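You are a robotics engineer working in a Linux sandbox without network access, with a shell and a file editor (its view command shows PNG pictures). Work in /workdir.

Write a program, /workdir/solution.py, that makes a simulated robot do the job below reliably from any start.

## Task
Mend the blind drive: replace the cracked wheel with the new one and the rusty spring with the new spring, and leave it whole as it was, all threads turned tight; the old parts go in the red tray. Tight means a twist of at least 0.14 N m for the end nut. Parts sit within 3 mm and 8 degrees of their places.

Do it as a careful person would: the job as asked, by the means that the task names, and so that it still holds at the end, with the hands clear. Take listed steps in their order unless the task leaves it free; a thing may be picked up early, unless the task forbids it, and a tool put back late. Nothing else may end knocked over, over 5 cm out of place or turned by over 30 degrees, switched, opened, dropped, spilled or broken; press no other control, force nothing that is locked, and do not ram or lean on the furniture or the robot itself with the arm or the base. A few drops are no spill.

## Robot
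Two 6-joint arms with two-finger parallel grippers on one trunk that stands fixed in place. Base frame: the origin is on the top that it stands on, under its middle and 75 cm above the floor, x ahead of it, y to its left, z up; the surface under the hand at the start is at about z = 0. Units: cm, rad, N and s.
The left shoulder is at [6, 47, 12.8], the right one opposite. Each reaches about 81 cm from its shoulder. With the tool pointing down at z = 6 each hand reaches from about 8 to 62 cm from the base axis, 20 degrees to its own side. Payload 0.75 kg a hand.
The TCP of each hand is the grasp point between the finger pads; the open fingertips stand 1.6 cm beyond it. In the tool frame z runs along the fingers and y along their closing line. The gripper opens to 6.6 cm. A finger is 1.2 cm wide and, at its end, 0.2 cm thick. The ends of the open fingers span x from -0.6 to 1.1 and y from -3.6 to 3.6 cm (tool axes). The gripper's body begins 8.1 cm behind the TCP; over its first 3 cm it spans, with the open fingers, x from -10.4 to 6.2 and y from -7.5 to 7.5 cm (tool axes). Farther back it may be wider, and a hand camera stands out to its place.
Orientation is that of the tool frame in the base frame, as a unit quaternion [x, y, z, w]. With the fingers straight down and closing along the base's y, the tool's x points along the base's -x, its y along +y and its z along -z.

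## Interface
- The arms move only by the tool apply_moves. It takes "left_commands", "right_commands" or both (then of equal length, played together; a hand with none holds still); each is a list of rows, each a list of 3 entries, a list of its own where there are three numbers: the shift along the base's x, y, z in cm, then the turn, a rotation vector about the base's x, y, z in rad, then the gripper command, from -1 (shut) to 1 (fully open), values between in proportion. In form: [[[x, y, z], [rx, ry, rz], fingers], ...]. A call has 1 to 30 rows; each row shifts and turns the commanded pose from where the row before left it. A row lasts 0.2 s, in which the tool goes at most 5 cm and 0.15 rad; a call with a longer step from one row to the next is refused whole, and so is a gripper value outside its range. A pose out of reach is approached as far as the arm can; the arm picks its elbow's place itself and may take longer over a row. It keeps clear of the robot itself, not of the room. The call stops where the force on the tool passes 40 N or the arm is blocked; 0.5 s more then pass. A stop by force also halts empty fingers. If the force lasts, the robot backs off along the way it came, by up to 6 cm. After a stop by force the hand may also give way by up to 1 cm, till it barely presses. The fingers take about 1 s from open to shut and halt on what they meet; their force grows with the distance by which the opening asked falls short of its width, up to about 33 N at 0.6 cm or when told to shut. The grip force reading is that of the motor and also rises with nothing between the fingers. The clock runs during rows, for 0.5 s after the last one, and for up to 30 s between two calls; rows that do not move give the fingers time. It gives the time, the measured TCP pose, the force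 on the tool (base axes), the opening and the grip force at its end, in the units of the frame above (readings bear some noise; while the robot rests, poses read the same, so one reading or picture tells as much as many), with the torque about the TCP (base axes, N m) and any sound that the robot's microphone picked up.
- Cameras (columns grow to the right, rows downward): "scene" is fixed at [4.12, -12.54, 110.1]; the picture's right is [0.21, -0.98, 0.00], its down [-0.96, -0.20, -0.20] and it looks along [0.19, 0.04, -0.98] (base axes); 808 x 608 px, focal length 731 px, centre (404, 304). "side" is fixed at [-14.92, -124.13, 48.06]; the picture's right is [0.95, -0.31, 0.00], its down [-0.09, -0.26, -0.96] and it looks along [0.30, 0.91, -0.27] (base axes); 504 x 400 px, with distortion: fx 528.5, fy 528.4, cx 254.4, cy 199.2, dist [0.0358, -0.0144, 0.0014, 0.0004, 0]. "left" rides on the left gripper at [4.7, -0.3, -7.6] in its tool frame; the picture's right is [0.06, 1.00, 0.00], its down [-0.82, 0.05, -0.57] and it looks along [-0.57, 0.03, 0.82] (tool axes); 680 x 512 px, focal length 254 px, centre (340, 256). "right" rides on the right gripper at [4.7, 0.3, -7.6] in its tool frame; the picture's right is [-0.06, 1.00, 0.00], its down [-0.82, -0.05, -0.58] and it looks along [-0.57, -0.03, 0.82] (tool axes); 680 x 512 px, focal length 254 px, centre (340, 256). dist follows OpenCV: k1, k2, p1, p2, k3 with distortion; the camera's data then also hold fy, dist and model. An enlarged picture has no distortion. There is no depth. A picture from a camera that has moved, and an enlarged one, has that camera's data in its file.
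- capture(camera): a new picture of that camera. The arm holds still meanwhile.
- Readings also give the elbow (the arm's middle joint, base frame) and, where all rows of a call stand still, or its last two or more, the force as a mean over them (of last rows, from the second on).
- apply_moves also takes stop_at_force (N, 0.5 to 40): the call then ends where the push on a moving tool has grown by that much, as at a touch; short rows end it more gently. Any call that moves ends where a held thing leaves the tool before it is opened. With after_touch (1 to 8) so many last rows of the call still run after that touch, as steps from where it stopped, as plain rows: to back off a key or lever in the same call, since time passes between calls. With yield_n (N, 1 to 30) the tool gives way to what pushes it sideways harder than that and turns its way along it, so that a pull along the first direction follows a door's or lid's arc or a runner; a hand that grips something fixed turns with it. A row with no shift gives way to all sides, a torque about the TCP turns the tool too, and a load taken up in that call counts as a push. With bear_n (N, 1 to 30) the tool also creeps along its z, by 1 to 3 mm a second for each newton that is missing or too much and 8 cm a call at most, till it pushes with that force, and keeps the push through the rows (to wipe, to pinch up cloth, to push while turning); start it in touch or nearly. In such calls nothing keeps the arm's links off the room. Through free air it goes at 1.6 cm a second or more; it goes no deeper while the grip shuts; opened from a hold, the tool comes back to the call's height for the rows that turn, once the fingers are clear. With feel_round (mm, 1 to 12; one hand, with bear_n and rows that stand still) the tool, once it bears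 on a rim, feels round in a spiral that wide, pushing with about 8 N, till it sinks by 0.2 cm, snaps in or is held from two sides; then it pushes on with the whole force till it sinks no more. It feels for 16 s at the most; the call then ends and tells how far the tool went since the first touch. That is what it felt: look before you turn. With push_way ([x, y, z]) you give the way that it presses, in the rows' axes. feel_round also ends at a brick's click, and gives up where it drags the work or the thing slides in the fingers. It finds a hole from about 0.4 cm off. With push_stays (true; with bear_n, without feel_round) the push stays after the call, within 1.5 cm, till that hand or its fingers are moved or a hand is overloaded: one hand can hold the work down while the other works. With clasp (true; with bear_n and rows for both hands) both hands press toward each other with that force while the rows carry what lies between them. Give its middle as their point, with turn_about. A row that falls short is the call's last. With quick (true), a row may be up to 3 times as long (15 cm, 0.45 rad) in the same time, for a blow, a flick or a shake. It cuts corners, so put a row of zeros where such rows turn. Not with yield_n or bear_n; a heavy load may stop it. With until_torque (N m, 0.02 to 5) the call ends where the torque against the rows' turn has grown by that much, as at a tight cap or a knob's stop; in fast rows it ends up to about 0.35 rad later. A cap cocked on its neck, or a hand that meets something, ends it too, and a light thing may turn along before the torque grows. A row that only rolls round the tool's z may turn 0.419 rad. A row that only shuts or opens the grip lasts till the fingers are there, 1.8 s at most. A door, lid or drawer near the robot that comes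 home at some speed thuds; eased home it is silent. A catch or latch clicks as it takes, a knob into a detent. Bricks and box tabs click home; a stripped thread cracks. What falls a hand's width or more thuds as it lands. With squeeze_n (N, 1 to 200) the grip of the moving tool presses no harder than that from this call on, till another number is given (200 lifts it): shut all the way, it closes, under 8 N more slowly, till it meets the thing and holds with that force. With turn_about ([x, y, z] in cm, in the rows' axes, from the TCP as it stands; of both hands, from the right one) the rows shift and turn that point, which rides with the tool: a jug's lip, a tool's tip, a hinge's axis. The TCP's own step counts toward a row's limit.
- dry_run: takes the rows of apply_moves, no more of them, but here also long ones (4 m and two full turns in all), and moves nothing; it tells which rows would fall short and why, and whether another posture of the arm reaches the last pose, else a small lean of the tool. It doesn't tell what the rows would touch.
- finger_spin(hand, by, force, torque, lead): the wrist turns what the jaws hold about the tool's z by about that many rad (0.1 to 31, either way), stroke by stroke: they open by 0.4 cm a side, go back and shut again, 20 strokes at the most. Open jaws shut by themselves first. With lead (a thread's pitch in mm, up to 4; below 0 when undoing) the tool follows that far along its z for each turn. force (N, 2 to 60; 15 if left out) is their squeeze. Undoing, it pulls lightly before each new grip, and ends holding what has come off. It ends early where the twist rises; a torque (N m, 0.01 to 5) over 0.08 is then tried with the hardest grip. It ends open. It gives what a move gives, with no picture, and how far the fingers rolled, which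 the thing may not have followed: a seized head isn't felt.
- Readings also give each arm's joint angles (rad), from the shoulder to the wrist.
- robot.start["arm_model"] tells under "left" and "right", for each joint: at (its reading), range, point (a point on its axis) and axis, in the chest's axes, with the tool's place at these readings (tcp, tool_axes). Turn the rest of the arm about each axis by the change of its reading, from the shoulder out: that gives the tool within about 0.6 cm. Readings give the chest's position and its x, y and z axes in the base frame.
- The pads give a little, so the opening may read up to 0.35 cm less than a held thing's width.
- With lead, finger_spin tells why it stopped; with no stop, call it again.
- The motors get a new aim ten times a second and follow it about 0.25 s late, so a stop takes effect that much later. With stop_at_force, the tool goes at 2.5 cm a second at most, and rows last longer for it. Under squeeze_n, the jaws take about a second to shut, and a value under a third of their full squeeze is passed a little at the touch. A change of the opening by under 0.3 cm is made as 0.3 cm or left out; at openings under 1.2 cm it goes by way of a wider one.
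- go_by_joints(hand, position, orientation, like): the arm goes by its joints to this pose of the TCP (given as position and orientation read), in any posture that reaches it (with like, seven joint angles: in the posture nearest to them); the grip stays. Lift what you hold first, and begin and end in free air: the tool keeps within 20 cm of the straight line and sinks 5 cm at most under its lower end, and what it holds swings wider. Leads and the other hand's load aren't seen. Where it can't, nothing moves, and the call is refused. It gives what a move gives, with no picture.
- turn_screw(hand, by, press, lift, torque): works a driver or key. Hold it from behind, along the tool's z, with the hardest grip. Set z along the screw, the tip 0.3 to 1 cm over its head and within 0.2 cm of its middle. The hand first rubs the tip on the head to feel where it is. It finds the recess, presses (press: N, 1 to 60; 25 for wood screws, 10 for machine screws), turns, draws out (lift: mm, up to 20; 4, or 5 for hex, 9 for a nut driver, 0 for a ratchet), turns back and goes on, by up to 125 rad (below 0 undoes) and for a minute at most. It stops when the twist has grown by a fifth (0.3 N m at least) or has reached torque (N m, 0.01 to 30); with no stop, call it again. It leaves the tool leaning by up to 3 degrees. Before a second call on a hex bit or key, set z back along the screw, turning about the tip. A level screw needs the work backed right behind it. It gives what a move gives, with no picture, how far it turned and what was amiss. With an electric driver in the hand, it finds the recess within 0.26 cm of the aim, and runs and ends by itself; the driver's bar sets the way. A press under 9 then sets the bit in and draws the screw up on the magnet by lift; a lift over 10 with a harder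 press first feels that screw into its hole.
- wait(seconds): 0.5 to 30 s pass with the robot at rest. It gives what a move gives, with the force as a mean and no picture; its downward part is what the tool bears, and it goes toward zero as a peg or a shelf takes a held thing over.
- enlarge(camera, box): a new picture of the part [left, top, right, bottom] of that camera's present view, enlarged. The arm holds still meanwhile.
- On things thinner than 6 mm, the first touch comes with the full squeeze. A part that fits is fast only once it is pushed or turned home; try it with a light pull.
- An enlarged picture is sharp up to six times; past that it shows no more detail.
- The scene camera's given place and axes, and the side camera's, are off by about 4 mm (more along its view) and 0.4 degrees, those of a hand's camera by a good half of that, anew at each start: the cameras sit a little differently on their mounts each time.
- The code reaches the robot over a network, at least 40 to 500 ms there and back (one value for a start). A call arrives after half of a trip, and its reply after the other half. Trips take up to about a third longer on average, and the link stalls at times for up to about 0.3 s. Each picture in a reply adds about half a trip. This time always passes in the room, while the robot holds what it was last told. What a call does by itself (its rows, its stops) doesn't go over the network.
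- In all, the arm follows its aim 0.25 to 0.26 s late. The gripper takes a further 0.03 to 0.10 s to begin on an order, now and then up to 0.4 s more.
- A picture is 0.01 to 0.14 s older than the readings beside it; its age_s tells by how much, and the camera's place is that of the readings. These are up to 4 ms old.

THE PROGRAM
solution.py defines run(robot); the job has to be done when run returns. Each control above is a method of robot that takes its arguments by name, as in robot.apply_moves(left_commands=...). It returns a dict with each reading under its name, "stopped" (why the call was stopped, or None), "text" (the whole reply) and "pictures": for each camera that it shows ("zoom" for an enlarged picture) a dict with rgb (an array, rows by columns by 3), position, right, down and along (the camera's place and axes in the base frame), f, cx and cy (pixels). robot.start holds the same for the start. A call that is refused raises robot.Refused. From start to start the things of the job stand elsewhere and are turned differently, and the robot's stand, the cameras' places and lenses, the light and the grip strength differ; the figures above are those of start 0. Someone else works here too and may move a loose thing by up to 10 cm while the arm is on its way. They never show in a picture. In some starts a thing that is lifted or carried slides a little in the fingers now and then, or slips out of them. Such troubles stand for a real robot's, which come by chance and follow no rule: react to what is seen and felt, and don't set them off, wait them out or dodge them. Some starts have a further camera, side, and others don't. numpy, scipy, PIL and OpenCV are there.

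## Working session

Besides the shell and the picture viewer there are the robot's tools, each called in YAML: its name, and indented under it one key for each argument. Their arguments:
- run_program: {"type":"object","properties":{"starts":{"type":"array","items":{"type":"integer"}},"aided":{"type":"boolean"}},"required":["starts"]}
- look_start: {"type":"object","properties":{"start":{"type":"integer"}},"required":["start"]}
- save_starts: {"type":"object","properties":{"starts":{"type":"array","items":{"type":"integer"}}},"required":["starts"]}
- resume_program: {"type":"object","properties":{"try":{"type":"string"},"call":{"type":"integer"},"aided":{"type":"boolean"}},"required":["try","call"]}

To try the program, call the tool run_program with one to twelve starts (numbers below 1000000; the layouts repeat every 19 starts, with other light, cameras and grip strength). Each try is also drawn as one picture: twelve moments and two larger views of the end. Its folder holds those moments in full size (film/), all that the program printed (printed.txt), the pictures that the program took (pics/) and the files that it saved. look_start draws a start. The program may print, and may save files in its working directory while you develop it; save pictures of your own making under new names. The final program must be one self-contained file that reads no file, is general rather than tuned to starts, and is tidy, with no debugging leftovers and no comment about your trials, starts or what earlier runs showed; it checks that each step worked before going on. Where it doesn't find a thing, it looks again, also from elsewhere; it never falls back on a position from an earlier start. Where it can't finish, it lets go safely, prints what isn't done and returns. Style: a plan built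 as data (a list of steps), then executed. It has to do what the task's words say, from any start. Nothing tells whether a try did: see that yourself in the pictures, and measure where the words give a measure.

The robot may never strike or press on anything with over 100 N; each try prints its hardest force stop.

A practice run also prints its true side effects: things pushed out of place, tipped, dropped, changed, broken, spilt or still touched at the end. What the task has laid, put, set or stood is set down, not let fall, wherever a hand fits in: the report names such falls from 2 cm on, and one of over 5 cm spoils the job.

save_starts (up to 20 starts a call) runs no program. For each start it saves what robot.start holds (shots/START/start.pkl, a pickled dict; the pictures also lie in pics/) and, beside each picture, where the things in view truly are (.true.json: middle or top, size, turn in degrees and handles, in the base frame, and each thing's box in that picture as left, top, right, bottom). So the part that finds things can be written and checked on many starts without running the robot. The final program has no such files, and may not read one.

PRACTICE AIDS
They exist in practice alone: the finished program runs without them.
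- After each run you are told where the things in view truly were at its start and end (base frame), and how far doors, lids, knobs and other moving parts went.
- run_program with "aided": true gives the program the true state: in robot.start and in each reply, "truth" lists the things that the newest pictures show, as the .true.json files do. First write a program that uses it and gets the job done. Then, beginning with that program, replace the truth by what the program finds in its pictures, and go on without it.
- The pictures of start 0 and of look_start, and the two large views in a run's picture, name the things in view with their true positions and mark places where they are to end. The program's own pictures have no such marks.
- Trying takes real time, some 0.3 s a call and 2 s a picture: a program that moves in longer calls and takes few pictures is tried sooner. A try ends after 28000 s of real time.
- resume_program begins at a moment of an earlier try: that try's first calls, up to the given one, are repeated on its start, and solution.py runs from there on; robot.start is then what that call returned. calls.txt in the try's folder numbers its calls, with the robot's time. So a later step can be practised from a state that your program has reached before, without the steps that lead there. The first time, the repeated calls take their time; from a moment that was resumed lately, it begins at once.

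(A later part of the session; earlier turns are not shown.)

run_program:
  starts: [4997,4998,4999,5000,5001,5002,5003,5004,5005,5006,5007,5008]

```text
start 4997: the program ran to its end; ended at 939 s after 531 calls; force stops 0; side effects: none; picture: runs/021_start4997/film.png
truly, at the start (base frame, cm): blind bracket block middle [37.3, 15.5, 5.8], turned -89.0 degrees; chain guard middle [37.3, 15.5, 3.9], turned -89.0 degrees; new wheel middle [13.9, 19.0, 1.8], turned -159.0 degrees; new spring middle [26.2, -0.7, 1.5], turned 13.0 degrees; tube adapter middle [37.3, 15.5, 6.5], turned -89.0 degrees; brass collar middle [37.3, 15.5, 8.8], turned -89.0 degrees; end nut middle [37.3, 15.5, 10.0], turned -89.0 degrees; cracked wheel middle [37.3, 15.5, 4.7], turned -89.0 degrees; red tray top [19.6, -28.3, 1.0], turned -93.0 degrees; green work board middle [28.3, -0.8, 0.3], turned -93.0 degrees; blind drive leaflet middle [57.4, -1.2, 13.3], turned -89.0 degrees; red tray middle [19.6, -28.3, 1.7], turned -93.0 degrees; square bowl middle [48.3, 55.8, 17.1], turned -68.0 degrees
truly, at the end (base frame, cm): blind bracket block middle [37.0, 15.9, 5.8], turned -88.0 degrees; chain guard middle [37.0, 15.9, 3.9], turned -89.0 degrees; new wheel middle [37.0, 15.9, 4.7], turned 172.0 degrees; new spring middle [37.0, 16.0, 6.9], turned 17.0 degrees; tube adapter middle [37.0, 15.9, 6.5], turned -91.0 degrees; brass collar middle [37.0, 15.9, 8.8], turned -119.0 degrees; end nut middle [37.0, 15.9, 10.0], turned -156.0 degrees; cracked wheel middle [19.7, -30.1, 2.3], turned -61.0 degrees; rusty spring middle [20.0, -25.0, 1.9], turned -63.0 degrees; red tray top [19.7, -28.2, 1.0], turned -93.0 degrees; square bowl middle [48.3, 55.8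, 17.1], turned -68.0 degrees; red tray middle [19.7, -28.2, 1.7], turned -93.0 degrees; square bowl middle [54.0, -44.1, 2.2], turned -82.0 degrees; wire rack middle [52.0, 63.8, 8.6], turned -80.0 degrees; red towel middle [1.6, 69.0, 2.1], its own corners [[4.6, 74.1, 0.1], [6.0, 62.7, 0.1], [1.4, 65.2, 3.7], [-1.1, 79.6, 0.1]], 27% lying open
The blind drive is mended.

start 4998: the program ran to its end; ended at 837 s after 517 calls; force stops 0; side effects: none; picture: runs/021_start4998/film.png
truly, at the start (base frame, cm): blind bracket block middle [33.2, 9.1, 5.8], turned -89.0 degrees; chain guard middle [33.2, 9.1, 3.9], turned -89.0 degrees; new wheel middle [26.6, 41.0, 1.9], turned 154.0 degrees; new spring middle [30.2, 19.5, 1.5], turned 58.0 degrees; tube adapter middle [33.2, 9.1, 6.5], turned -89.0 degrees; brass collar middle [33.2, 9.1, 8.7], turned -89.0 degrees; end nut middle [33.2, 9.1, 10.0], turned -89.0 degrees; cracked wheel middle [33.2, 9.1, 4.7], turned -89.0 degrees; red tray top [26.6, -11.5, 1.0], turned -89.0 degrees; red tray middle [26.6, -11.5, 1.7], turned -89.0 degrees; green work board middle [33.1, 16.6, 0.3], turned -89.0 degrees; blind drive leaflet middle [61.2, 5.3, 13.3], turned -90.0 degrees; square bowl middle [59.7, -26.7, 2.2], turned -77.0 degrees; square bowl middle [51.1, 66.3, 17.1], turned -76.0 degrees
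truly, at the end (base frame, cm): blind bracket block middle [32.9, 9.4, 5.8], turned -89.0 degrees; chain guard middle [32.9, 9.4, 3.9], turned -89.0 degrees; new wheel middle [32.9, 9.4, 4.7], turned 124.0 degrees; new spring middle [32.9, 9.4, 6.9], turned -96.0 degrees; tube adapter middle [32.9, 9.4, 6.5], turned -91.0 degrees; brass collar middle [32.9, 9.4, 8.8], turned -120.0 degrees; end nut middle [32.9, 9.4, 10.0], turned 72.0 degrees; cracked wheel middle [26.5, -13.9, 2.3], turned -154.0 degrees; rusty spring middle [26.5, -7.9, 1.9], turned -149.0 degrees; red tray top [26.6, -11.5, 1.0], turned -89.0 degrees; square bowl middle [51.1, 66.3, 17.1], turned -76.0 degrees; green work board middle [33.1, 16.6, 0.3], turned -89.0 degrees; red tray middle [26.6, -11.5, 1.7], turned -89.0 degrees; square bowl middle [59.7, -26.7, 2.2], turned -77.0 degrees; wire rack middle [56.0, 73.6, 8.6], turned -88.0 degrees; square bowl middle [50.3, 79.3, 17.2], turned -94.0 degrees
The blind drive is mended.

start 4999: the program ran to its end; ended at 934 s after 580 calls; force stops 0; side effects: none; picture: runs/021_start4999/film.png
truly, at the start (base frame, cm): blind bracket block middle [35.8, 11.5, 5.8], turned -60.0 degrees; chain guard middle [35.8, 11.5, 3.9], turned -60.0 degrees; new wheel middle [24.5, 36.4, 1.9], turned -25.0 degrees; new spring middle [37.1, 25.7, 1.5], turned 153.0 degrees; tube adapter middle [35.8, 11.5, 6.5], turned -60.0 degrees; brass collar middle [35.8, 11.5, 8.7], turned -60.0 degrees; end nut middle [35.8, 11.5, 10.0], turned -60.0 degrees; cracked wheel middle [35.8, 11.5, 4.7], turned -60.0 degrees; red tray top [24.4, -17.3, 1.0], turned -93.0 degrees; green work board middle [33.1, 10.2, 0.3], turned -93.0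 degrees; red tray middle [24.4, -17.3, 1.7], turned -93.0 degrees; blind drive leaflet middle [62.3, 10.6, 13.3], turned -91.0 degrees; square bowl middle [59.1, -34.7, 2.2], turned -58.0 degrees
truly, at the end (base frame, cm): blind bracket block middle [36.0, 11.2, 5.8], turned -60.0 degrees; chain guard middle [36.0, 11.2, 3.9], turned -60.0 degrees; new wheel middle [36.0, 11.2, 4.7], turned -40.0 degrees; new spring middle [36.1, 11.2, 6.9], turned 116.0 degrees; tube adapter middle [36.0, 11.2, 6.5], turned -93.0 degrees; brass collar middle [36.0, 11.2, 8.8], turned 65.0 degrees; end nut middle [36.0, 11.2, 10.0], turned -169.0 degrees; cracked wheel middle [24.4, -19.2, 2.3], turned -127.0 degrees; rusty spring middle [24.6, -13.9, 1.9], turned -158.0 degrees; red tray top [24.5, -17.3, 1.0], turned -94.0 degrees; square bowl middle [52.4, 59.6, 17.1], turned -63.0 degrees; red tray middle [24.5, -17.3, 1.7], turned -94.0 degrees; wire rack middle [55.5, 67.9, 8.6], turned -75.0 degrees; square bowl middle [59.1, -34.7, 2.2], turned -58.0 degrees; green work board middle [33.1, 10.1, 0.3], turned -94.0 degrees
brass collar: the left arm was stopped: stopped in row 1 (left hand): the held thing left the tool; the commanded pose is now the measured one
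new wheel: the left arm was stopped: stopped in row 5 (left hand): the held thing left the tool; the commanded pose is now the measured one
new spring: it is not where it was
brass collar: the left arm was stopped: stopped in row 16 (left hand): the held thing left the tool; the commanded pose is now the measured one
The blind drive is mended.

start 5000: the program ran to its end; ended at 787 s after 508 calls; force stops 0; side effects: none; picture: runs/021_start5000/film.png
truly, at the start (base frame, cm): blind bracket block middle [25.2, -4.0, 5.8], turned -97.0 degrees; chain guard middle [25.2, -4.0, 3.9], turned -97.0 degrees; new wheel middle [10.6, 21.8, 1.3], turned 131.0 degrees; new spring middle [28.8, 20.2, 1.5], turned -161.0 degrees; tube adapter middle [25.2, -4.0, 6.5], turned -97.0 degrees; brass collar middle [25.2, -4.0, 8.7], turned -97.0 degrees; end nut middle [25.2, -4.0, 10.0], turned -97.0 degrees; cracked wheel middle [25.2, -4.0, 4.7], turned -97.0 degrees; red tray top [20.2, -26.7, 1.0], turned -93.0 degrees; green work board middle [28.5, 1.0, 0.3], turned -93.0 degrees; blind drive leaflet middle [57.2, 0.4, 13.3], turned -91.0 degrees; red tray middle [20.2, -26.7, 1.7], turned -93.0 degrees
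truly, at the end (base frame, cm): blind bracket block middle [25.1, -4.2, 5.8], turned -98.0 degrees; chain guard middle [25.1, -4.2, 3.9], turned -98.0 degrees; new wheel middle [25.1, -4.2, 4.7], turned -148.0 degrees; new spring middle [25.1, -4.1, 6.9], turned -81.0 degrees; tube adapter middle [25.1, -4.2, 6.5], turned -126.0 degrees; brass collar middle [25.0, -4.2, 8.8], turned -126.0 degrees; end nut middle [25.1, -4.2, 10.0], turned -141.0 degrees; cracked wheel middle [19.5, -28.8, 2.3], turned -94.0 degrees; rusty spring middle [20.0, -23.0, 1.9], turned -94.0 degrees; red tray top [19.7, -26.4, 1.0], turned -92.0 degrees; square bowl middle [41.4, 52.4, 17.1], turned -83.0 degrees; wire rack middle [47.0, 59.2, 8.6], turned -95.0 degrees; red tray middle [19.7, -26.4, 1.7], turned -92.0 degrees; square bowl middle [50.1, -49.4, 2.2], turned -100.0 degrees; red towel middle [1.6, 69.0, 2.1], its own corners [[4.6, 74.1, 0.1], [6.0, 62.7, 0.1], [1.4, 65.2, 3.7], [-1.1, 79.6, 0.1]], 27% lying open
The blind drive is mended.

start 5001: the program ran to its end; ended at 624 s after 350 calls; force stops 0; side effects: none; picture: runs/021_start5001/film.png
truly, at the start (base frame, cm): blind bracket block middle [25.7, -6.5, 5.8], turned -108.0 degrees; chain guard middle [25.7, -6.5, 3.9], turned -108.0 degrees; new wheel middle [24.4, 24.1, 1.9], turned -180.0 degrees; new spring middle [31.4, 22.8, 1.5], turned -137.0 degrees; tube adapter middle [25.7, -6.5, 6.5], turned -108.0 degrees; brass collar middle [25.7, -6.5, 8.7], turned -108.0 degrees; end nut middle [25.7, -6.5, 10.0], turned -108.0 degrees; cracked wheel middle [25.7, -6.5, 4.7], turned -108.0 degrees; red tray top [24.1, -24.5, 1.0], turned -93.0 degrees; green work board middle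 [32.6, 3.1, 0.3], turned -93.0 degrees; red tray middle [24.1, -24.5, 1.7], turned -93.0 degrees; blind drive leaflet middle [61.4, 9.5, 13.3], turned -91.0 degrees
truly, at the end (base frame, cm): blind bracket block middle [25.6, -6.7, 5.8], turned -108.0 degrees; chain guard middle [25.6, -6.7, 3.9], turned -107.0 degrees; new wheel middle [22.6, 7.5, 1.9], turned 168.0 degrees; new spring middle [31.4, 22.8, 1.5], turned -137.0 degrees; tube adapter middle [35.1, -27.0, 2.4], turned -149.0 degrees; brass collar middle [35.0, -18.8, 1.1], turned -149.0 degrees; end nut middle [36.5, -11.1, 1.3], turned 92.0 degrees; cracked wheel middle [24.3, -26.6, 2.3], turned -119.0 degrees; rusty spring middle [24.6, -21.4, 1.9], turned -91.0 degrees; red tray top [24.1, -24.5, 1.0], turned -93.0 degrees; red tray middle [24.1, -24.5, 1.7], turned -93.0 degrees; square bowl middle [51.3, 59.7, 17.1], turned -72.0 degrees; square bowl middle [55.6, -43.4, 2.2], turned -99.0 degrees; square bowl middle [49.5, 72.6, 17.2], turned -90.0 degrees; wire rack middle [55.6, 67.4, 8.6], turned -84.0 degrees; red towel middle [6.6, 74.0, 2.1], its own corners [[9.6, 79.1, 0.1], [11.0, 67.7, 0.1], [6.4, 70.2, 3.7], [3.9, 84.6, 0.1]], 27% lying open
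new wheel: the left arm was stopped: stopped in row 17 (left hand): the held thing left the tool; the commanded pose is now the measured one
new wheel: it is not where it was
new wheel: it is not where it was
new wheel: the new wheel is nowhere to be seen
new wheel: the new wheel is nowhere to be seen
new wheel: the new wheel is nowhere to be seen
new wheel: the new wheel is nowhere to be seen
new wheel: the new wheel is nowhere to be seen
gave up on the new wheel. Not done: fit the new wheel; fit the new spring; put the tube adapter back; put the brass collar back; put the end nut back; turn the end nut tight.

start 5002: the program ran to its end; ended at 902 s after 508 calls; force stops 0; side effects: none; picture: runs/021_start5002/film.png
truly, at the start (base frame, cm): blind bracket block middle [27.6, -4.0, 5.8], turned -94.0 degrees; chain guard middle [27.6, -4.0, 3.9], turned -94.0 degrees; new wheel middle [23.9, 21.1, 1.9], turned 177.0 degrees; new spring middle [30.3, 19.0, 1.5], turned -7.0 degrees; tube adapter middle [27.6, -4.0, 6.5], turned -94.0 degrees; brass collar middle [27.6, -4.0, 8.7], turned -94.0 degrees; end nut middle [27.6, -4.0, 10.0], turned -94.0 degrees; cracked wheel middle [27.6, -4.0, 4.7], turned -94.0 degrees; red tray top [22.3, -30.8, 1.0], turned -89.0 degrees; green work board middle [29.0, -2.7, 0.3], turned -89.0 degrees; red tray middle [22.3, -30.8, 1.7], turned -89.0 degrees; square bowl middle [54.7, -42.5, 2.2], turned -65.0 degrees; blind drive leaflet middle [56.4, -2.7, 13.3], turned -91.0 degrees; square bowl middle [49.6, 49.0, 17.1], turned -78.0 degrees
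truly, at the end (base frame, cm): blind bracket block middle [27.4, -4.4, 5.8], turned -95.0 degrees; chain guard middle [27.4, -4.4, 3.9], turned -95.0 degrees; new wheel middle [27.4, -4.3, 4.7], turned 139.0 degrees; new spring middle [27.4, -4.3, 6.9], turned -45.0 degrees; tube adapter middle [27.4, -4.3, 6.5], turned -97.0 degrees; brass collar middle [27.4, -4.3, 8.8], turned -99.0 degrees; end nut middle [27.4, -4.4, 10.0], turned -173.0 degrees; cracked wheel middle [21.3, -32.5, 2.3], turned -90.0 degrees; rusty spring middle [21.8, -27.3, 1.9], turned -89.0 degrees; red tray top [21.8, -30.5, 1.0], turned -89.0 degrees; square bowl middle [49.6, 49.0, 17.1], turned -78.0 degrees; red tray middle [21.8, -30.5, 1.7], turned -89.0 degrees; square bowl middle [49.2, 62.0, 17.2], turned -96.0 degrees; wire rack middle [54.8, 56.2, 8.6], turned -90.0 degrees; square bowl middle [54.7, -42.5, 2.2], turned -65.0 degrees
brass collar: the right arm was stopped: stopped in row 20 (right hand): the held thing left the tool; the commanded pose is now the measured one
brass collar: it is not in the fingers
The blind drive is mended.

start 5003: the program ran to its end; ended at 895 s after 509 calls; force stops 0; side effects: none; picture: runs/021_start5003/film.png
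truly, at the start (base frame, cm): blind bracket block middle [31.1, 6.7, 5.8], turned -71.0 degrees; chain guard middle [31.1, 6.7, 3.9], turned -71.0 degrees; new wheel middle [24.1, 29.0, 1.9], turned 69.0 degrees; new spring middle [36.2, 25.8, 1.5], turned 60.0 degrees; tube adapter middle [31.1, 6.7, 6.5], turned -71.0 degrees; brass collar middle [31.1, 6.7, 8.7], turned -71.0 degrees; end nut middle [31.1, 6.7, 10.0], turned -71.0 degrees; cracked wheel middle [31.1, 6.7, 4.7], turned -71.0 degrees; red tray top [27.5, -23.8, 1.0], turned -86.0 degrees; green work board middle [32.6, 4.6, 0.3], turned -86.0 degrees; red tray middle [27.5, -23.8, 1.7], turned -86.0 degrees; blind drive leaflet middle [61.9, 2.7, 13.3], turned -90.0 degrees; square bowl middle [43.5, 59.5, 17.1], turned -85.0 degrees
truly, at the end (base frame, cm): blind bracket block middle [30.9, 7.0, 5.8], turned -71.0 degrees; chain guard middle [30.9, 6.9, 3.9], turned -71.0 degrees; new wheel middle [30.9, 6.9, 4.7], turned 30.0 degrees; new spring middle [30.9, 7.0, 6.9], turned 51.0 degrees; tube adapter middle [30.9, 6.9, 6.5], turned -101.0 degrees; brass collar middle [31.0, 7.0, 8.8], turned -102.0 degrees; end nut middle [30.9, 7.0, 10.0], turned -145.0 degrees; cracked wheel middle [28.0, -26.1, 2.3], turned -87.0 degrees; rusty spring middle [27.0, -20.0, 1.9], turned -86.0 degrees; red tray top [27.5, -23.7, 1.0], turned -86.0 degrees; square bowl middle [43.5, 59.5, 17.1], turned -85.0 degrees; red tray middle [27.5, -23.7, 1.7], turned -86.0 degrees; wire rack middle [49.4, 66.1, 8.6], turned -97.0 degrees; square bowl middle [44.5, 72.5, 17.2], turned -103.0 degrees; square bowl middle [53.9, 71.1, 17.1], turned -88.0 degrees; square bowl middle [60.5, -45.2, 2.2], turned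 -52.0 degrees
The blind drive is mended.

start 5004: the program ran to its end; ended at 673 s after 398 calls; force stops 0; side effects: none; picture: runs/021_start5004/film.png
truly, at the start (base frame, cm): blind bracket block middle [34.0, 9.8, 5.8], turned -101.0 degrees; chain guard middle [34.0, 9.8, 3.9], turned -101.0 degrees; new wheel middle [11.4, 27.9, 1.3], turned 134.0 degrees; new spring middle [33.8, 29.3, 1.5], turned -155.0 degrees; tube adapter middle [34.0, 9.8, 6.5], turned -101.0 degrees; brass collar middle [34.0, 9.8, 8.8], turned -101.0 degrees; end nut middle [34.0, 9.8, 10.0], turned -101.0 degrees; cracked wheel middle [34.0, 9.8, 4.7], turned -101.0 degrees; red tray top [24.7, -19.1, 1.0], turned -92.0 degrees; green work board middle [32.8, 8.6, 0.3], turned -92.0 degrees; red tray middle [24.7, -19.1, 1.7], turned -92.0 degrees; blind drive leaflet middle [62.7, 12.0, 13.3], turned -90.0 degrees; square bowl middle [47.0, 61.3, 17.1], turned -60.0 degrees; square bowl middle [60.0, -33.3, 2.2], turned -117.0 degrees
truly, at the end (base frame, cm): blind bracket block middle [34.1, 9.7, 5.8], turned -100.0 degrees; chain guard middle [34.0, 9.7, 3.9], turned -100.0 degrees; new wheel middle [4.3, 31.8, 1.3], turned 142.0 degrees; new spring middle [33.7, 29.3, 1.5], turned -155.0 degrees; tube adapter middle [37.4, 23.1, 2.4], turned -88.0 degrees; brass collar middle [13.3, 23.8, 0.5], turned -115.0 degrees; end nut middle [23.2, 16.5, 1.3], turned -94.0 degrees; cracked wheel middle [24.7, -21.2, 2.3], turned -112.0 degrees; rusty spring middle [25.0, -15.6, 1.9], turned -120.0 degrees; red tray top [24.7, -19.1, 1.0], turned -92.0 degrees; square bowl middle [47.0, 61.3, 17.1], turned -60.0 degrees; red tray middle [24.7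, -19.1, 1.7], turned -92.0 degrees; square bowl middle [42.5, 73.6, 17.2], turned -78.0 degrees; wire rack middle [49.6, 69.8, 8.6], turned -72.0 degrees; square bowl middle [60.0, -33.3, 2.2], turned -117.0 degrees; green work board middle [32.8, 8.6, 0.3], turned -92.0 degrees
rusty spring: the left arm was stopped: stopped in row 7 (left hand): the held thing left the tool; the commanded pose is now the measured one
new wheel: it is not where it was
new wheel: the new wheel is nowhere to be seen
new wheel: the new wheel is nowhere to be seen
new wheel: the new wheel is nowhere to be seen
new wheel: the new wheel is nowhere to be seen
new wheel: the new wheel is nowhere to be seen
new wheel: the new wheel is nowhere to be seen
new wheel: the new wheel is nowhere to be seen
gave up on the new wheel. Not done: fit the new wheel; fit the new spring; put the tube adapter back; put the brass collar back; put the end nut back; turn the end nut tight.

start 5005: the program ran to its end; ended at 914 s after 514 calls; force stops 0; side effects: none; picture: runs/021_start5005/film.png
truly, at the start (base frame, cm): blind bracket block middle [28.1, 5.5, 5.8], turned -66.0 degrees; chain guard middle [28.1, 5.5, 3.9], turned -66.0 degrees; new wheel middle [23.0, 31.0, 1.9], turned -165.0 degrees; new spring middle [37.0, 26.3, 1.5], turned 28.0 degrees; tube adapter middle [28.1, 5.5, 6.5], turned -66.0 degrees; brass collar middle [28.1, 5.5, 8.7], turned -66.0 degrees; end nut middle [28.1, 5.5, 10.0], turned -66.0 degrees; cracked wheel middle [28.1, 5.5, 4.7], turned -66.0 degrees; red tray top [27.2, -20.1, 1.0], turned -88.0 degrees; red tray middle [27.2, -20.1, 1.7], turned -88.0 degrees; green work board middle [33.1, 8.1, 0.3], turned -88.0 degrees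; blind drive leaflet middle [61.6, 15.1, 13.3], turned -88.0 degrees; square bowl middle [57.1, -40.5, 2.2], turned -84.0 degrees
truly, at the end (base frame, cm): blind bracket block middle [28.2, 5.4, 5.8], turned -66.0 degrees; chain guard middle [28.2, 5.4, 3.9], turned -66.0 degrees; new wheel middle [28.2, 5.4, 4.7], turned 159.0 degrees; new spring middle [28.2, 5.4, 6.9], turned -10.0 degrees; tube adapter middle [28.2, 5.4, 6.5], turned -67.0 degrees; brass collar middle [28.2, 5.4, 8.8], turned -107.0 degrees; end nut middle [28.2, 5.4, 10.0], turned -156.0 degrees; cracked wheel middle [27.5, -22.3, 2.3], turned -60.0 degrees; rusty spring middle [27.1, -16.5, 1.9], turned -60.0 degrees; red tray top [27.3, -20.0, 1.0], turned -88.0 degrees; red tray middle [27.3, -20.0, 1.7], turned -88.0 degrees; square bowl middle [51.6, 66.6, 17.1], turned -84.0 degrees; square bowl middle [57.1, -40.5, 2.2], turned -84.0 degrees; green work board middle [33.2, 8.1, 0.3], turned -88.0 degrees; wire rack middle [57.5, 73.2, 8.6], turned -96.0 degrees; square bowl middle [52.6, 79.6, 17.2], turned -102.0 degrees
The blind drive is mended.

start 5006: the program ran to its end; ended at 831 s after 504 calls; force stops 0; side effects: none; picture: runs/021_start5006/film.png
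truly, at the start (base frame, cm): blind bracket block middle [37.2, 5.3, 5.8], turned -60.0 degrees; chain guard middle [37.2, 5.3, 3.9], turned -60.0 degrees; new wheel middle [17.5, 24.9, 1.8], turned 18.0 degrees; new spring middle [34.1, 25.9, 1.5], turned -161.0 degrees; tube adapter middle [37.2, 5.3, 6.5], turned -60.0 degrees; brass collar middle [37.2, 5.3, 8.8], turned -60.0 degrees; end nut middle [37.2, 5.3, 10.0], turned -60.0 degrees; cracked wheel middle [37.2, 5.3, 4.7], turned -60.0 degrees; red tray top [25.3, -21.9, 1.0], turned -91.0 degrees; green work board middle [32.8, 5.9, 0.3], turned -91.0 degrees; red tray middle [25.3, -21.9, 1.7], turned -91.0 degrees; blind drive leaflet middle [60.5, 5.3, 13.3], turned -92.0 degrees
truly, at the end (base frame, cm): blind bracket block middle [37.6, 4.8, 5.8], turned -61.0 degrees; chain guard middle [37.6, 4.8, 3.9], turned -61.0 degrees; new wheel middle [37.7, 4.8, 4.7], turned 15.0 degrees; new spring middle [37.7, 4.8, 6.9], turned 167.0 degrees; tube adapter middle [37.7, 4.8, 6.5], turned -61.0 degrees; brass collar middle [37.7, 4.8, 8.8], turned -64.0 degrees; end nut middle [37.6, 4.8, 10.0], turned -130.0 degrees; cracked wheel middle [25.3, -23.9, 2.3], turned -123.0 degrees; rusty spring middle [25.5, -18.3, 1.9], turned -92.0 degrees; red tray top [25.4, -21.8, 1.0], turned -91.0 degrees; square bowl middle [46.7, 59.8, 17.1], turned -95.0 degrees; red tray middle [25.4, -21.8, 1.7], turned -91.0 degrees; wire rack middle [53.7, 65.2, 8.6], turned -107.0 degrees; square bowl middle [58.9, -37.7, 2.2], turned -108.0 degrees; green work board middle [32.8, 5.9, 0.3], turned -91.0 degrees
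The blind drive is mended.

start 5007: the program ran to its end; ended at 820 s after 524 calls; force stops 0; side effects: none; picture: runs/021_start5007/film.png
truly, at the start (base frame, cm): blind bracket block middle [24.2, -8.8, 5.8], turned -77.0 degrees; chain guard middle [24.2, -8.8, 3.9], turned -77.0 degrees; new wheel middle [16.0, 21.2, 1.9], turned 41.0 degrees; new spring middle [35.4, 18.5, 1.5], turned -110.0 degrees; tube adapter middle [24.2, -8.8, 6.5], turned -77.0 degrees; brass collar middle [24.2, -8.8, 8.7], turned -77.0 degrees; end nut middle [24.2, -8.8, 10.0], turned -77.0 degrees; cracked wheel middle [24.2, -8.8, 4.7], turned -77.0 degrees; red tray top [23.2, -28.1, 1.0], turned -88.0 degrees; green work board middle [29.3, 0.1, 0.3], turned -88.0 degrees; blind drive leaflet middle [57.2, 5.3, 13.3], turned -89.0 degrees; red tray middle [23.2, -28.1, 1.7], turned -88.0 degrees; square bowl middle [54.9, -42.4, 2.2], turned -123.0 degrees
truly, at the end (base frame, cm): blind bracket block middle [24.2, -8.7, 5.8], turned -77.0 degrees; chain guard middle [24.2, -8.7, 3.9], turned -77.0 degrees; new wheel middle [24.3, -8.7, 4.7], turned 52.0 degrees; new spring middle [24.3, -8.7, 6.9], turned -7.0 degrees; tube adapter middle [24.2, -8.7, 6.5], turned -75.0 degrees; brass collar middle [24.2, -8.7, 8.8], turned 134.0 degrees; end nut middle [24.2, -8.7, 10.0], turned -127.0 degrees; cracked wheel middle [23.5, -30.2, 2.3], turned -85.0 degrees; rusty spring middle [23.1, -24.6, 1.9], turned -57.0 degrees; red tray top [23.3, -28.0, 1.0], turned -88.0 degrees; red tray middle [23.3, -28.0, 1.7], turned -88.0 degrees; wire rack middle [49.9, 62.7, 8.6], turned -80.0 degrees; square bowl middle [54.9, -42.4, 2.2], turned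 -123.0 degrees; red towel middle [1.6, 69.0, 2.1], its own corners [[4.6, 74.1, 0.1], [6.0, 62.7, 0.1], [1.4, 65.2, 3.7], [-1.1, 79.6, 0.1]], 27% lying open
new wheel: it is not where it was
The blind drive is mended.

start 5008: the program ran to its end; ended at 854 s after 524 calls; force stops 0; side effects: none; picture: runs/021_start5008/film.png
truly, at the start (base frame, cm): blind bracket block middle [38.2, 8.9, 5.8], turned -112.0 degrees; chain guard middle [38.2, 8.9, 3.9], turned -112.0 degrees; new wheel middle [18.2, 20.6, 1.8], turned -99.0 degrees; new spring middle [34.3, 20.2, 1.5], turned 105.0 degrees; tube adapter middle [38.2, 8.9, 6.5], turned -112.0 degrees; brass collar middle [38.2, 8.9, 8.8], turned -112.0 degrees; end nut middle [38.2, 8.9, 10.0], turned -112.0 degrees; cracked wheel middle [38.2, 8.9, 4.7], turned -112.0 degrees; red tray top [27.7, -22.9, 1.0], turned -89.0 degrees; red tray middle [27.7, -22.9, 1.7], turned -89.0 degrees; green work board middle [34.0, 5.2, 0.3], turned -89.0 degrees; blind drive leaflet middle [61.8, 5.0, 13.3], turned -90.0 degrees; square bowl middle [46.2, 58.4, 17.1], turned -97.0 degrees
truly, at the end (base frame, cm): blind bracket block middle [37.7, 9.5, 5.8], turned -111.0 degrees; chain guard middle [37.7, 9.5, 3.9], turned -111.0 degrees; new wheel middle [37.7, 9.5, 4.7], turned -63.0 degrees; new spring middle [37.7, 9.5, 6.9], turned -36.0 degrees; tube adapter middle [37.7, 9.5, 6.5], turned -125.0 degrees; brass collar middle [37.7, 9.5, 8.8], turned -130.0 degrees; end nut middle [37.7, 9.5, 10.0], turned 175.0 degrees; cracked wheel middle [27.6, -24.9, 2.3], turned -119.0 degrees; rusty spring middle [27.6, -19.1, 1.9], turned -120.0 degrees; red tray top [27.8, -22.7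, 1.0], turned -89.0 degrees; square bowl middle [46.2, 58.4, 17.1], turned -97.0 degrees; red tray middle [27.8, -22.7, 1.7], turned -89.0 degrees; wire rack middle [53.3, 63.6, 8.6], turned -109.0 degrees; square bowl middle [49.9, 70.9, 17.2], turned -115.0 degrees; square bowl middle [59.3, -41.7, 2.2], turned -71.0 degrees; square bowl middle [58.8, 67.5, 17.1], turned -100.0 degrees
brass collar: the fingers missed it
end nut: the left arm was stopped: stopped in row 7 (left hand): the held thing left the tool; the commanded pose is now the measured one
The blind drive is mended.
```

```bash
cd /workdir; grep -n "new wheel" -A3 runs/021_start5001/trace.txt | cut -c1-170 | head -120; ls runs/021_start5001/film
```

```text
222:[199] ===== new wheel unknown -> pin
223-[200] r move [ 27.72 -43.7   21.  ]  miss [ 1.6  0.4 -0.4 -0.1 -0.1 -0. ] F [-0. -0. -3.] open 6.57
224:[202]    see new wheel find_part 0.88 246 at [23.77 24.22  0.73] tilt [ 0.  -0.4] off [-0.4 -0.3  1.2  0.4  0.  -0. ]
225:[202]    see new wheel find_part 0.89 248 at [23.77 24.22  0.73] tilt [ 0.  -0.4] off [ -0.4  -0.3   1.2 -10.5  -6.3  -0. ]
226:[202] ===== new wheel table -> pin
227-[203] l move [22.87  0.65 19.6 ]  miss [-1.8  0.3 -8.6  0.7  0.4  0.1] F [-1.  7. -2.] open 6.6
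228-[204]    see block 0.93 388 at [24.84 -6.71  0.64] tilt [ 0.3 -0.2] off [-6.8  0.   0.4  0.2  0.3  0.7]
229-[205]    see block 0.89 372 at [25.71 -6.78  0.57] tilt [0.1 0. ] off [ 0.  -0.1 -0.3 -0.   0.1  0. ]
--
231:[207]    see new wheel inspect 0.82 220 at [24.6  24.08  0.61] tilt [-0.1  0.4] off [ 7.8 -1.7  0.1 -0.4 -0.1  0. ]
232:[207]    see new wheel inspect 0.82 220 at [24.6  24.08  0.61] tilt [-0.1  0.3] off [ 7.8 -1.7  0.1 10.6  6.2  0. ]
233-[208] l move [24.6  24.08  5.54]  miss [-0.2 -0.1 -0.8  0.2  0.2  0.3] F [-0.  0.  2.] open 4.09
234-[209] l move [24.6  24.08  4.49]  miss [-0.6  0.5 -0.2  0.2  0.2 -0.1] F [ 0. -1.  1.] open 4.09
235-[210] l move [24.6  24.08  3.89]  miss [-0.2  0.   0.4 -0.1  0.1 -0.1] F [0. 0. 2.] open 4.09
--
239:[213] ===== new wheel hand -> pin
240-[214]    spot [23.2  7.6  0.6]
241-[215]    STOP stopped in row 17 (left hand): the held thing left the tool; the commanded pose is now the measured one
242-[215] l move [23.17  7.64  7.98]  miss [-0.2 -1.  -2.8  0.1  0.1 -0.1] F [ 0. -1.  1.] open 1.27
--
247:[219] ===== new wheel unknown -> pin
248-[220] l move [27.74 43.72 21.  ]  miss [ 1.3  1.1  1.   0.1 -0.4  0. ] F [ 0. -1. -2.] open 4.0
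249:[222]    see new wheel find_part 0.94 263 at [22.03  7.63  0.71] tilt [ 0.  -0.2] off [-0.5 -0.2  1.2  0.2  0.   0. ]
250:[222]    see new wheel find_part 0.94 263 at [22.03  7.63  0.72] tilt [ 0.  -0.2] off [ -0.5  -0.2   1.3 -10.8  -6.3   0. ]
251:[222] ===== new wheel table -> pin
252-[223] r move [22.08  7.65  7.  ]  miss [-0.7  0.3 -6.7 -0.9  0.3  0.2] F [-2. -7.  0.] open 6.57
253:[224]    see new wheel inspect 0.84 225 at [22.52  7.42  0.69] tilt [-0.2 -0.2] off [ 4.4 -2.3  1.   0.2 -0.2 -0. ]
254:[224]    see new wheel inspect 0.84 224 at [22.52  7.42  0.69] tilt [-0.2 -0.2] off [  4.4  -2.3   1.  -10.8   6.2   0. ]
255-[224] ===== recover
256-[225] r fingers (np.float64(6.6),) 6.57
257-[226] r move [21.05  4.4  16.5 ] touch miss [ 2.1  1.3 -7.  -0.5 -0.  -0.2] F [ 2.  3. -1.] open 6.57
258:[226] ===== new wheel unknown -> pin
259-[227] r move [ 27.72 -43.7   21.  ]  miss [-1.3  2.1 -0.5  0.2 -0.8  0.1] F [-1. -0. -2.] open 6.57
260:[229]    see new wheel find_part 0.94 263 at [22.03  7.63  0.71] tilt [ 0.  -0.1] off [-0.5 -0.2  1.3  0.1  0.   0. ]
261:[229]    see new wheel find_part 0.94 262 at [22.03  7.63  0.71] tilt [ 0.  -0.1] off [ -0.6  -0.2   1.3 -10.8  -6.3   0.1]
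262:[229] ===== new wheel table -> pin
263-[230] r move [22.08  7.66  7.  ]  miss [ 4.5 -1.1 -5.1 -0.7  0.2  0.2] F [-3. -8. -0.] open 6.57
264:[231]    see new wheel inspect 0.78 210 at [22.53  7.43  0.71] tilt [-0.1 -0. ] off [ 4.5 -2.3  1.3  0.  -0.1 -0. ]
265:[231]    see new wheel inspect 0.78 210 at [22.53  7.43  0.71] tilt [-0.1 -0. ] off [ 4.5 -2.3  1.3  0.  12.5 -0. ]
266-[231] ===== recover
267-[232] r fingers (np.float64(6.6),) 6.57
268-[233] r move [21.52  4.25 16.5 ] touch miss [ 0.6  0.5 -5.7 -0.8  0.3 -0.2] F [-1.  0. -2.] open 6.57
269:[233] ===== new wheel unknown -> pin
270-[234] r move [ 27.72 -43.7   21.  ]  miss [-3.4 -0.5 -1.6 -0.1 -0.9 -0.3] F [ 1.  0. -1.] open 6.57
271:[237]    see new wheel find_part 0.16 45 at [ 17.25 -23.46   0.52] tilt [ 2.2 -1.8] off [ 2.2  7.7 -0.6  1.8  2.2  0. ]
272:[237]    see new wheel find_part 0.17 49 at [ 17.28 -23.5    0.44] tilt [-9.8  0.9] off [ 2.5  7.3 -1.3 -0.9  2.8 -0.2]
273:[238]    see new wheel find_part 0.21 59 at [ 33.76 -26.81   0.48] tilt [-1.2 -1.4] off [10.4 -2.1 -0.9  1.4 -1.2 -0. ]
274:[238]    see new wheel find_part 0.21 59 at [ 33.48 -26.21   0.49] tilt [  5.8 -11.9] off [ 7.5  3.9 -0.8  1.1 -0.4 -0.2]
275:[239]    see new wheel find_part 0.12 33 at [22.42  0.04  0.68] tilt [2.6 3.4] off [-1.3  0.4  0.7 -3.4  2.6 -0.1]
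276:[239]    see new wheel find_part 0.17 47 at [22.33 -0.39  0.66] tilt [ 5.1 13.8] off [-2.2 -3.9  0.4 -3.  -1.   0.6]
277-[240] l move [32.74 38.73 22.  ]  miss [ 0.5 -0.5 -0.8  0.   0.2  0.2] F [-2.  2. -2.] open 4.0
278-[242] l move [21.12 23.45 22.  ]  miss [ 0.1  0.9  2.2 -0.2  0.  -0.3] F [-2.  3. -2.] open 4.0
279-[244] l move [29.76  9.98 22.  ]  miss [ 0.2  0.8 -1.6  0.2  0.2 -0.1] F [-4.  4. -2.] open 4.0
--
288:[257] ===== new wheel unknown -> pin
289-[258] r move [ 27.72 -43.7   21.  ]  miss [-1.3  1.6 -0.8  0.3 -0.4  0.1] F [3. 1. 2.] open 6.57
290:[260]    see new wheel find_part 0.12 34 at [23.22 -0.01  0.48] tilt [ 0.7 -0.6] off [ 7.1  0.  -1.4  0.6  0.7 -0. ]
291:[260]    see new wheel find_part 0.16 44 at [22.86  0.34  0.69] tilt [ 6.9 -9.3] off [ 3.5  3.5  0.7 -1.5  0.6  0.3]
292:[262]    see new wheel find_part 0.21 59 at [ 33.74 -26.84   0.54] tilt [-1.6  0.2] off [10.3 -1.6 -0.3 -0.2 -1.6 -0. ]
293:[262]    see new wheel find_part 0.24 69 at [ 33.23 -26.75   0.63] tilt [-5.7 10.6] off [ 5.2 -0.6  0.5  0.3  0.6 -0.1]
294-[263] l move [32.74 38.73 22.  ]  miss [ 0.6 -0.6 -1.3 -0.1  0.2  0.2] F [-3.  1. -1.] open 4.0
295-[265] l move [21.12 23.45 22.  ]  miss [ 1.4  0.9 -1.1 -0.1 -0.3 -0. ] F [-1.  3. -2.] open 4.0
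296-[267] l move [29.76  9.98 22.  ]  miss [ 1.5  0.2 -1.4  0.1 -0.   0.3] F [-3.  5. -3.] open 4.0
--
305:[280] ===== new wheel unknown -> pin
306-[281] r move [ 27.72 -43.7   21.  ]  miss [ 0.3  1.6  1.  -0.1 -0.6  0.3] F [3. 2. 2.] open 6.57
307:[284]    see new wheel find_part 0.23 63 at [ 33.74 -26.81   0.52] tilt [-1.7 -0.9] off [ 8.4  0.7 -0.8  0.9 -1.7 -0. ]
308:[284]    see new wheel find_part 0.25 70 at [ 34.02 -27.17   0.94] tilt [-8.9  7.9] off [11.2 -2.9  3.3  2.9 -2.6  0.9]
309:[285]    see new wheel find_part 0.13 36 at [23.21 -0.    0.56] tilt [ 0.3 -0.6] off [ 6.2  0.  -0.6  0.6  0.3  0. ]
310:[285]    see new wheel find_part 0.16 46 at [22.31 -0.4   0.8 ] tilt [ 5.  13.8] off [-2.8 -3.9  1.8 -3.  -1.2  0.6]
311-[286] l move [32.74 38.73 22.  ]  miss [ 0.9  0.1 -1.3  0.   0.2 -0.1] F [-2.  1. -2.] open 4.0
312-[288] l move [21.12 23.45 22.  ]  miss [ 2.  -0.2  0.1 -0.4 -0.1  0.4] F [-1.  3. -2.] open 4.0
313-[290] l move [29.76  9.98 22.  ]  miss [-1.3 -0.3 -1.1  0.   0.1 -0.1] F [-2.  6. -3.] open 4.0
--
322:[303] ===== new wheel unknown -> pin
323-[304] r move [ 27.72 -43.7   21.  ]  miss [-1.   0.8  1.8  0.1 -0.2 -0. ] F [4. 1. 1.] open 6.57
324:[307]    see new wheel find_part 0.21 59 at [ 33.65 -26.76   0.72] tilt [-0.9 -1.1] off [10.2 -0.2  1.3  1.1 -0.9 -0. ]
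325:[307]    see new wheel find_part 0.28 79 at [ 33.32 -26.63   0.46] tilt [-6.7  6.9] off [ 6.8  1.1 -1.4  3.9 -0.3  0.5]
326:[308]    see new wheel find_part 0.11 30 at [23.22 -0.02  0.42] tilt [ 0.3 -0.4] off [ 8.4  0.6 -2.   0.4  0.3  0. ]
327:[308]    see new wheel find_part 0.19 54 at [22.67 -0.66  0.78] tilt [  4.8 -11.1] off [ 2.9 -5.8  1.5  0.2 -1.5 -0.3]
328-[309] l move [32.74 38.73 22.  ]  miss [ 1.2 -0.1  0.5 -0.1  0.2  0.3] F [-2.  2. -2.] open 4.0
329-[311] l move [21.12 23.45 22.  ]  miss [ 0.1  1.  -0.6  0.2  0.  -0.1] F [-0.  3. -2.] open 4.0
330-[313] l move [29.76  9.98 22.  ]  miss [ 2.1  0.3 -1.7  0.3  0.1  0.2] F [-4.  4. -3.] open 4.0
--
339:[326] ===== new wheel unknown -> pin
340-[327] r move [ 27.72 -43.7   21.  ]  miss [-0.7  3.9 -0.   0.1 -0.3  0.4] F [4. 0. 2.] open 6.57
341:[330]    see new wheel find_part 0.22 62 at [ 33.75 -26.81   0.53] tilt [-0.8 -1.6] off [ 9.2  1.7 -0.7  1.6 -0.8  0. ]
342:[330]    see new wheel find_part 0.22 63 at [ 34.13 -27.43   0.9 ] tilt [-11.6  12.1] off [13.  -4.5  2.9 -1.4 -5.4  0.9]
343-[331] l move [32.74 38.73 22.  ]  miss [ 0.5 -0.8 -2.1  0.   0.3  0.3] F [-3.  1. -2.] open 4.0
344-[333] l move [21.12 23.45 22.  ]  miss [ 0.5 -0.3  1.6 -0.4 -0.2  0.1] F [-1.  2. -3.] open 4.0
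345-[335] l move [29.76  9.98 22.  ]  miss [ 0.1  1.  -1.1 -0.   0.   0. ] F [-4.  4. -2.] open 4.0
00_0s.png
01_34s.png
02_58s.png
03_98s.png
04_142s.png
05_166s.png
06_223s.png
07_257s.png
08_365s.png
09_503s.png
10_561s.png
11_624s.png
```

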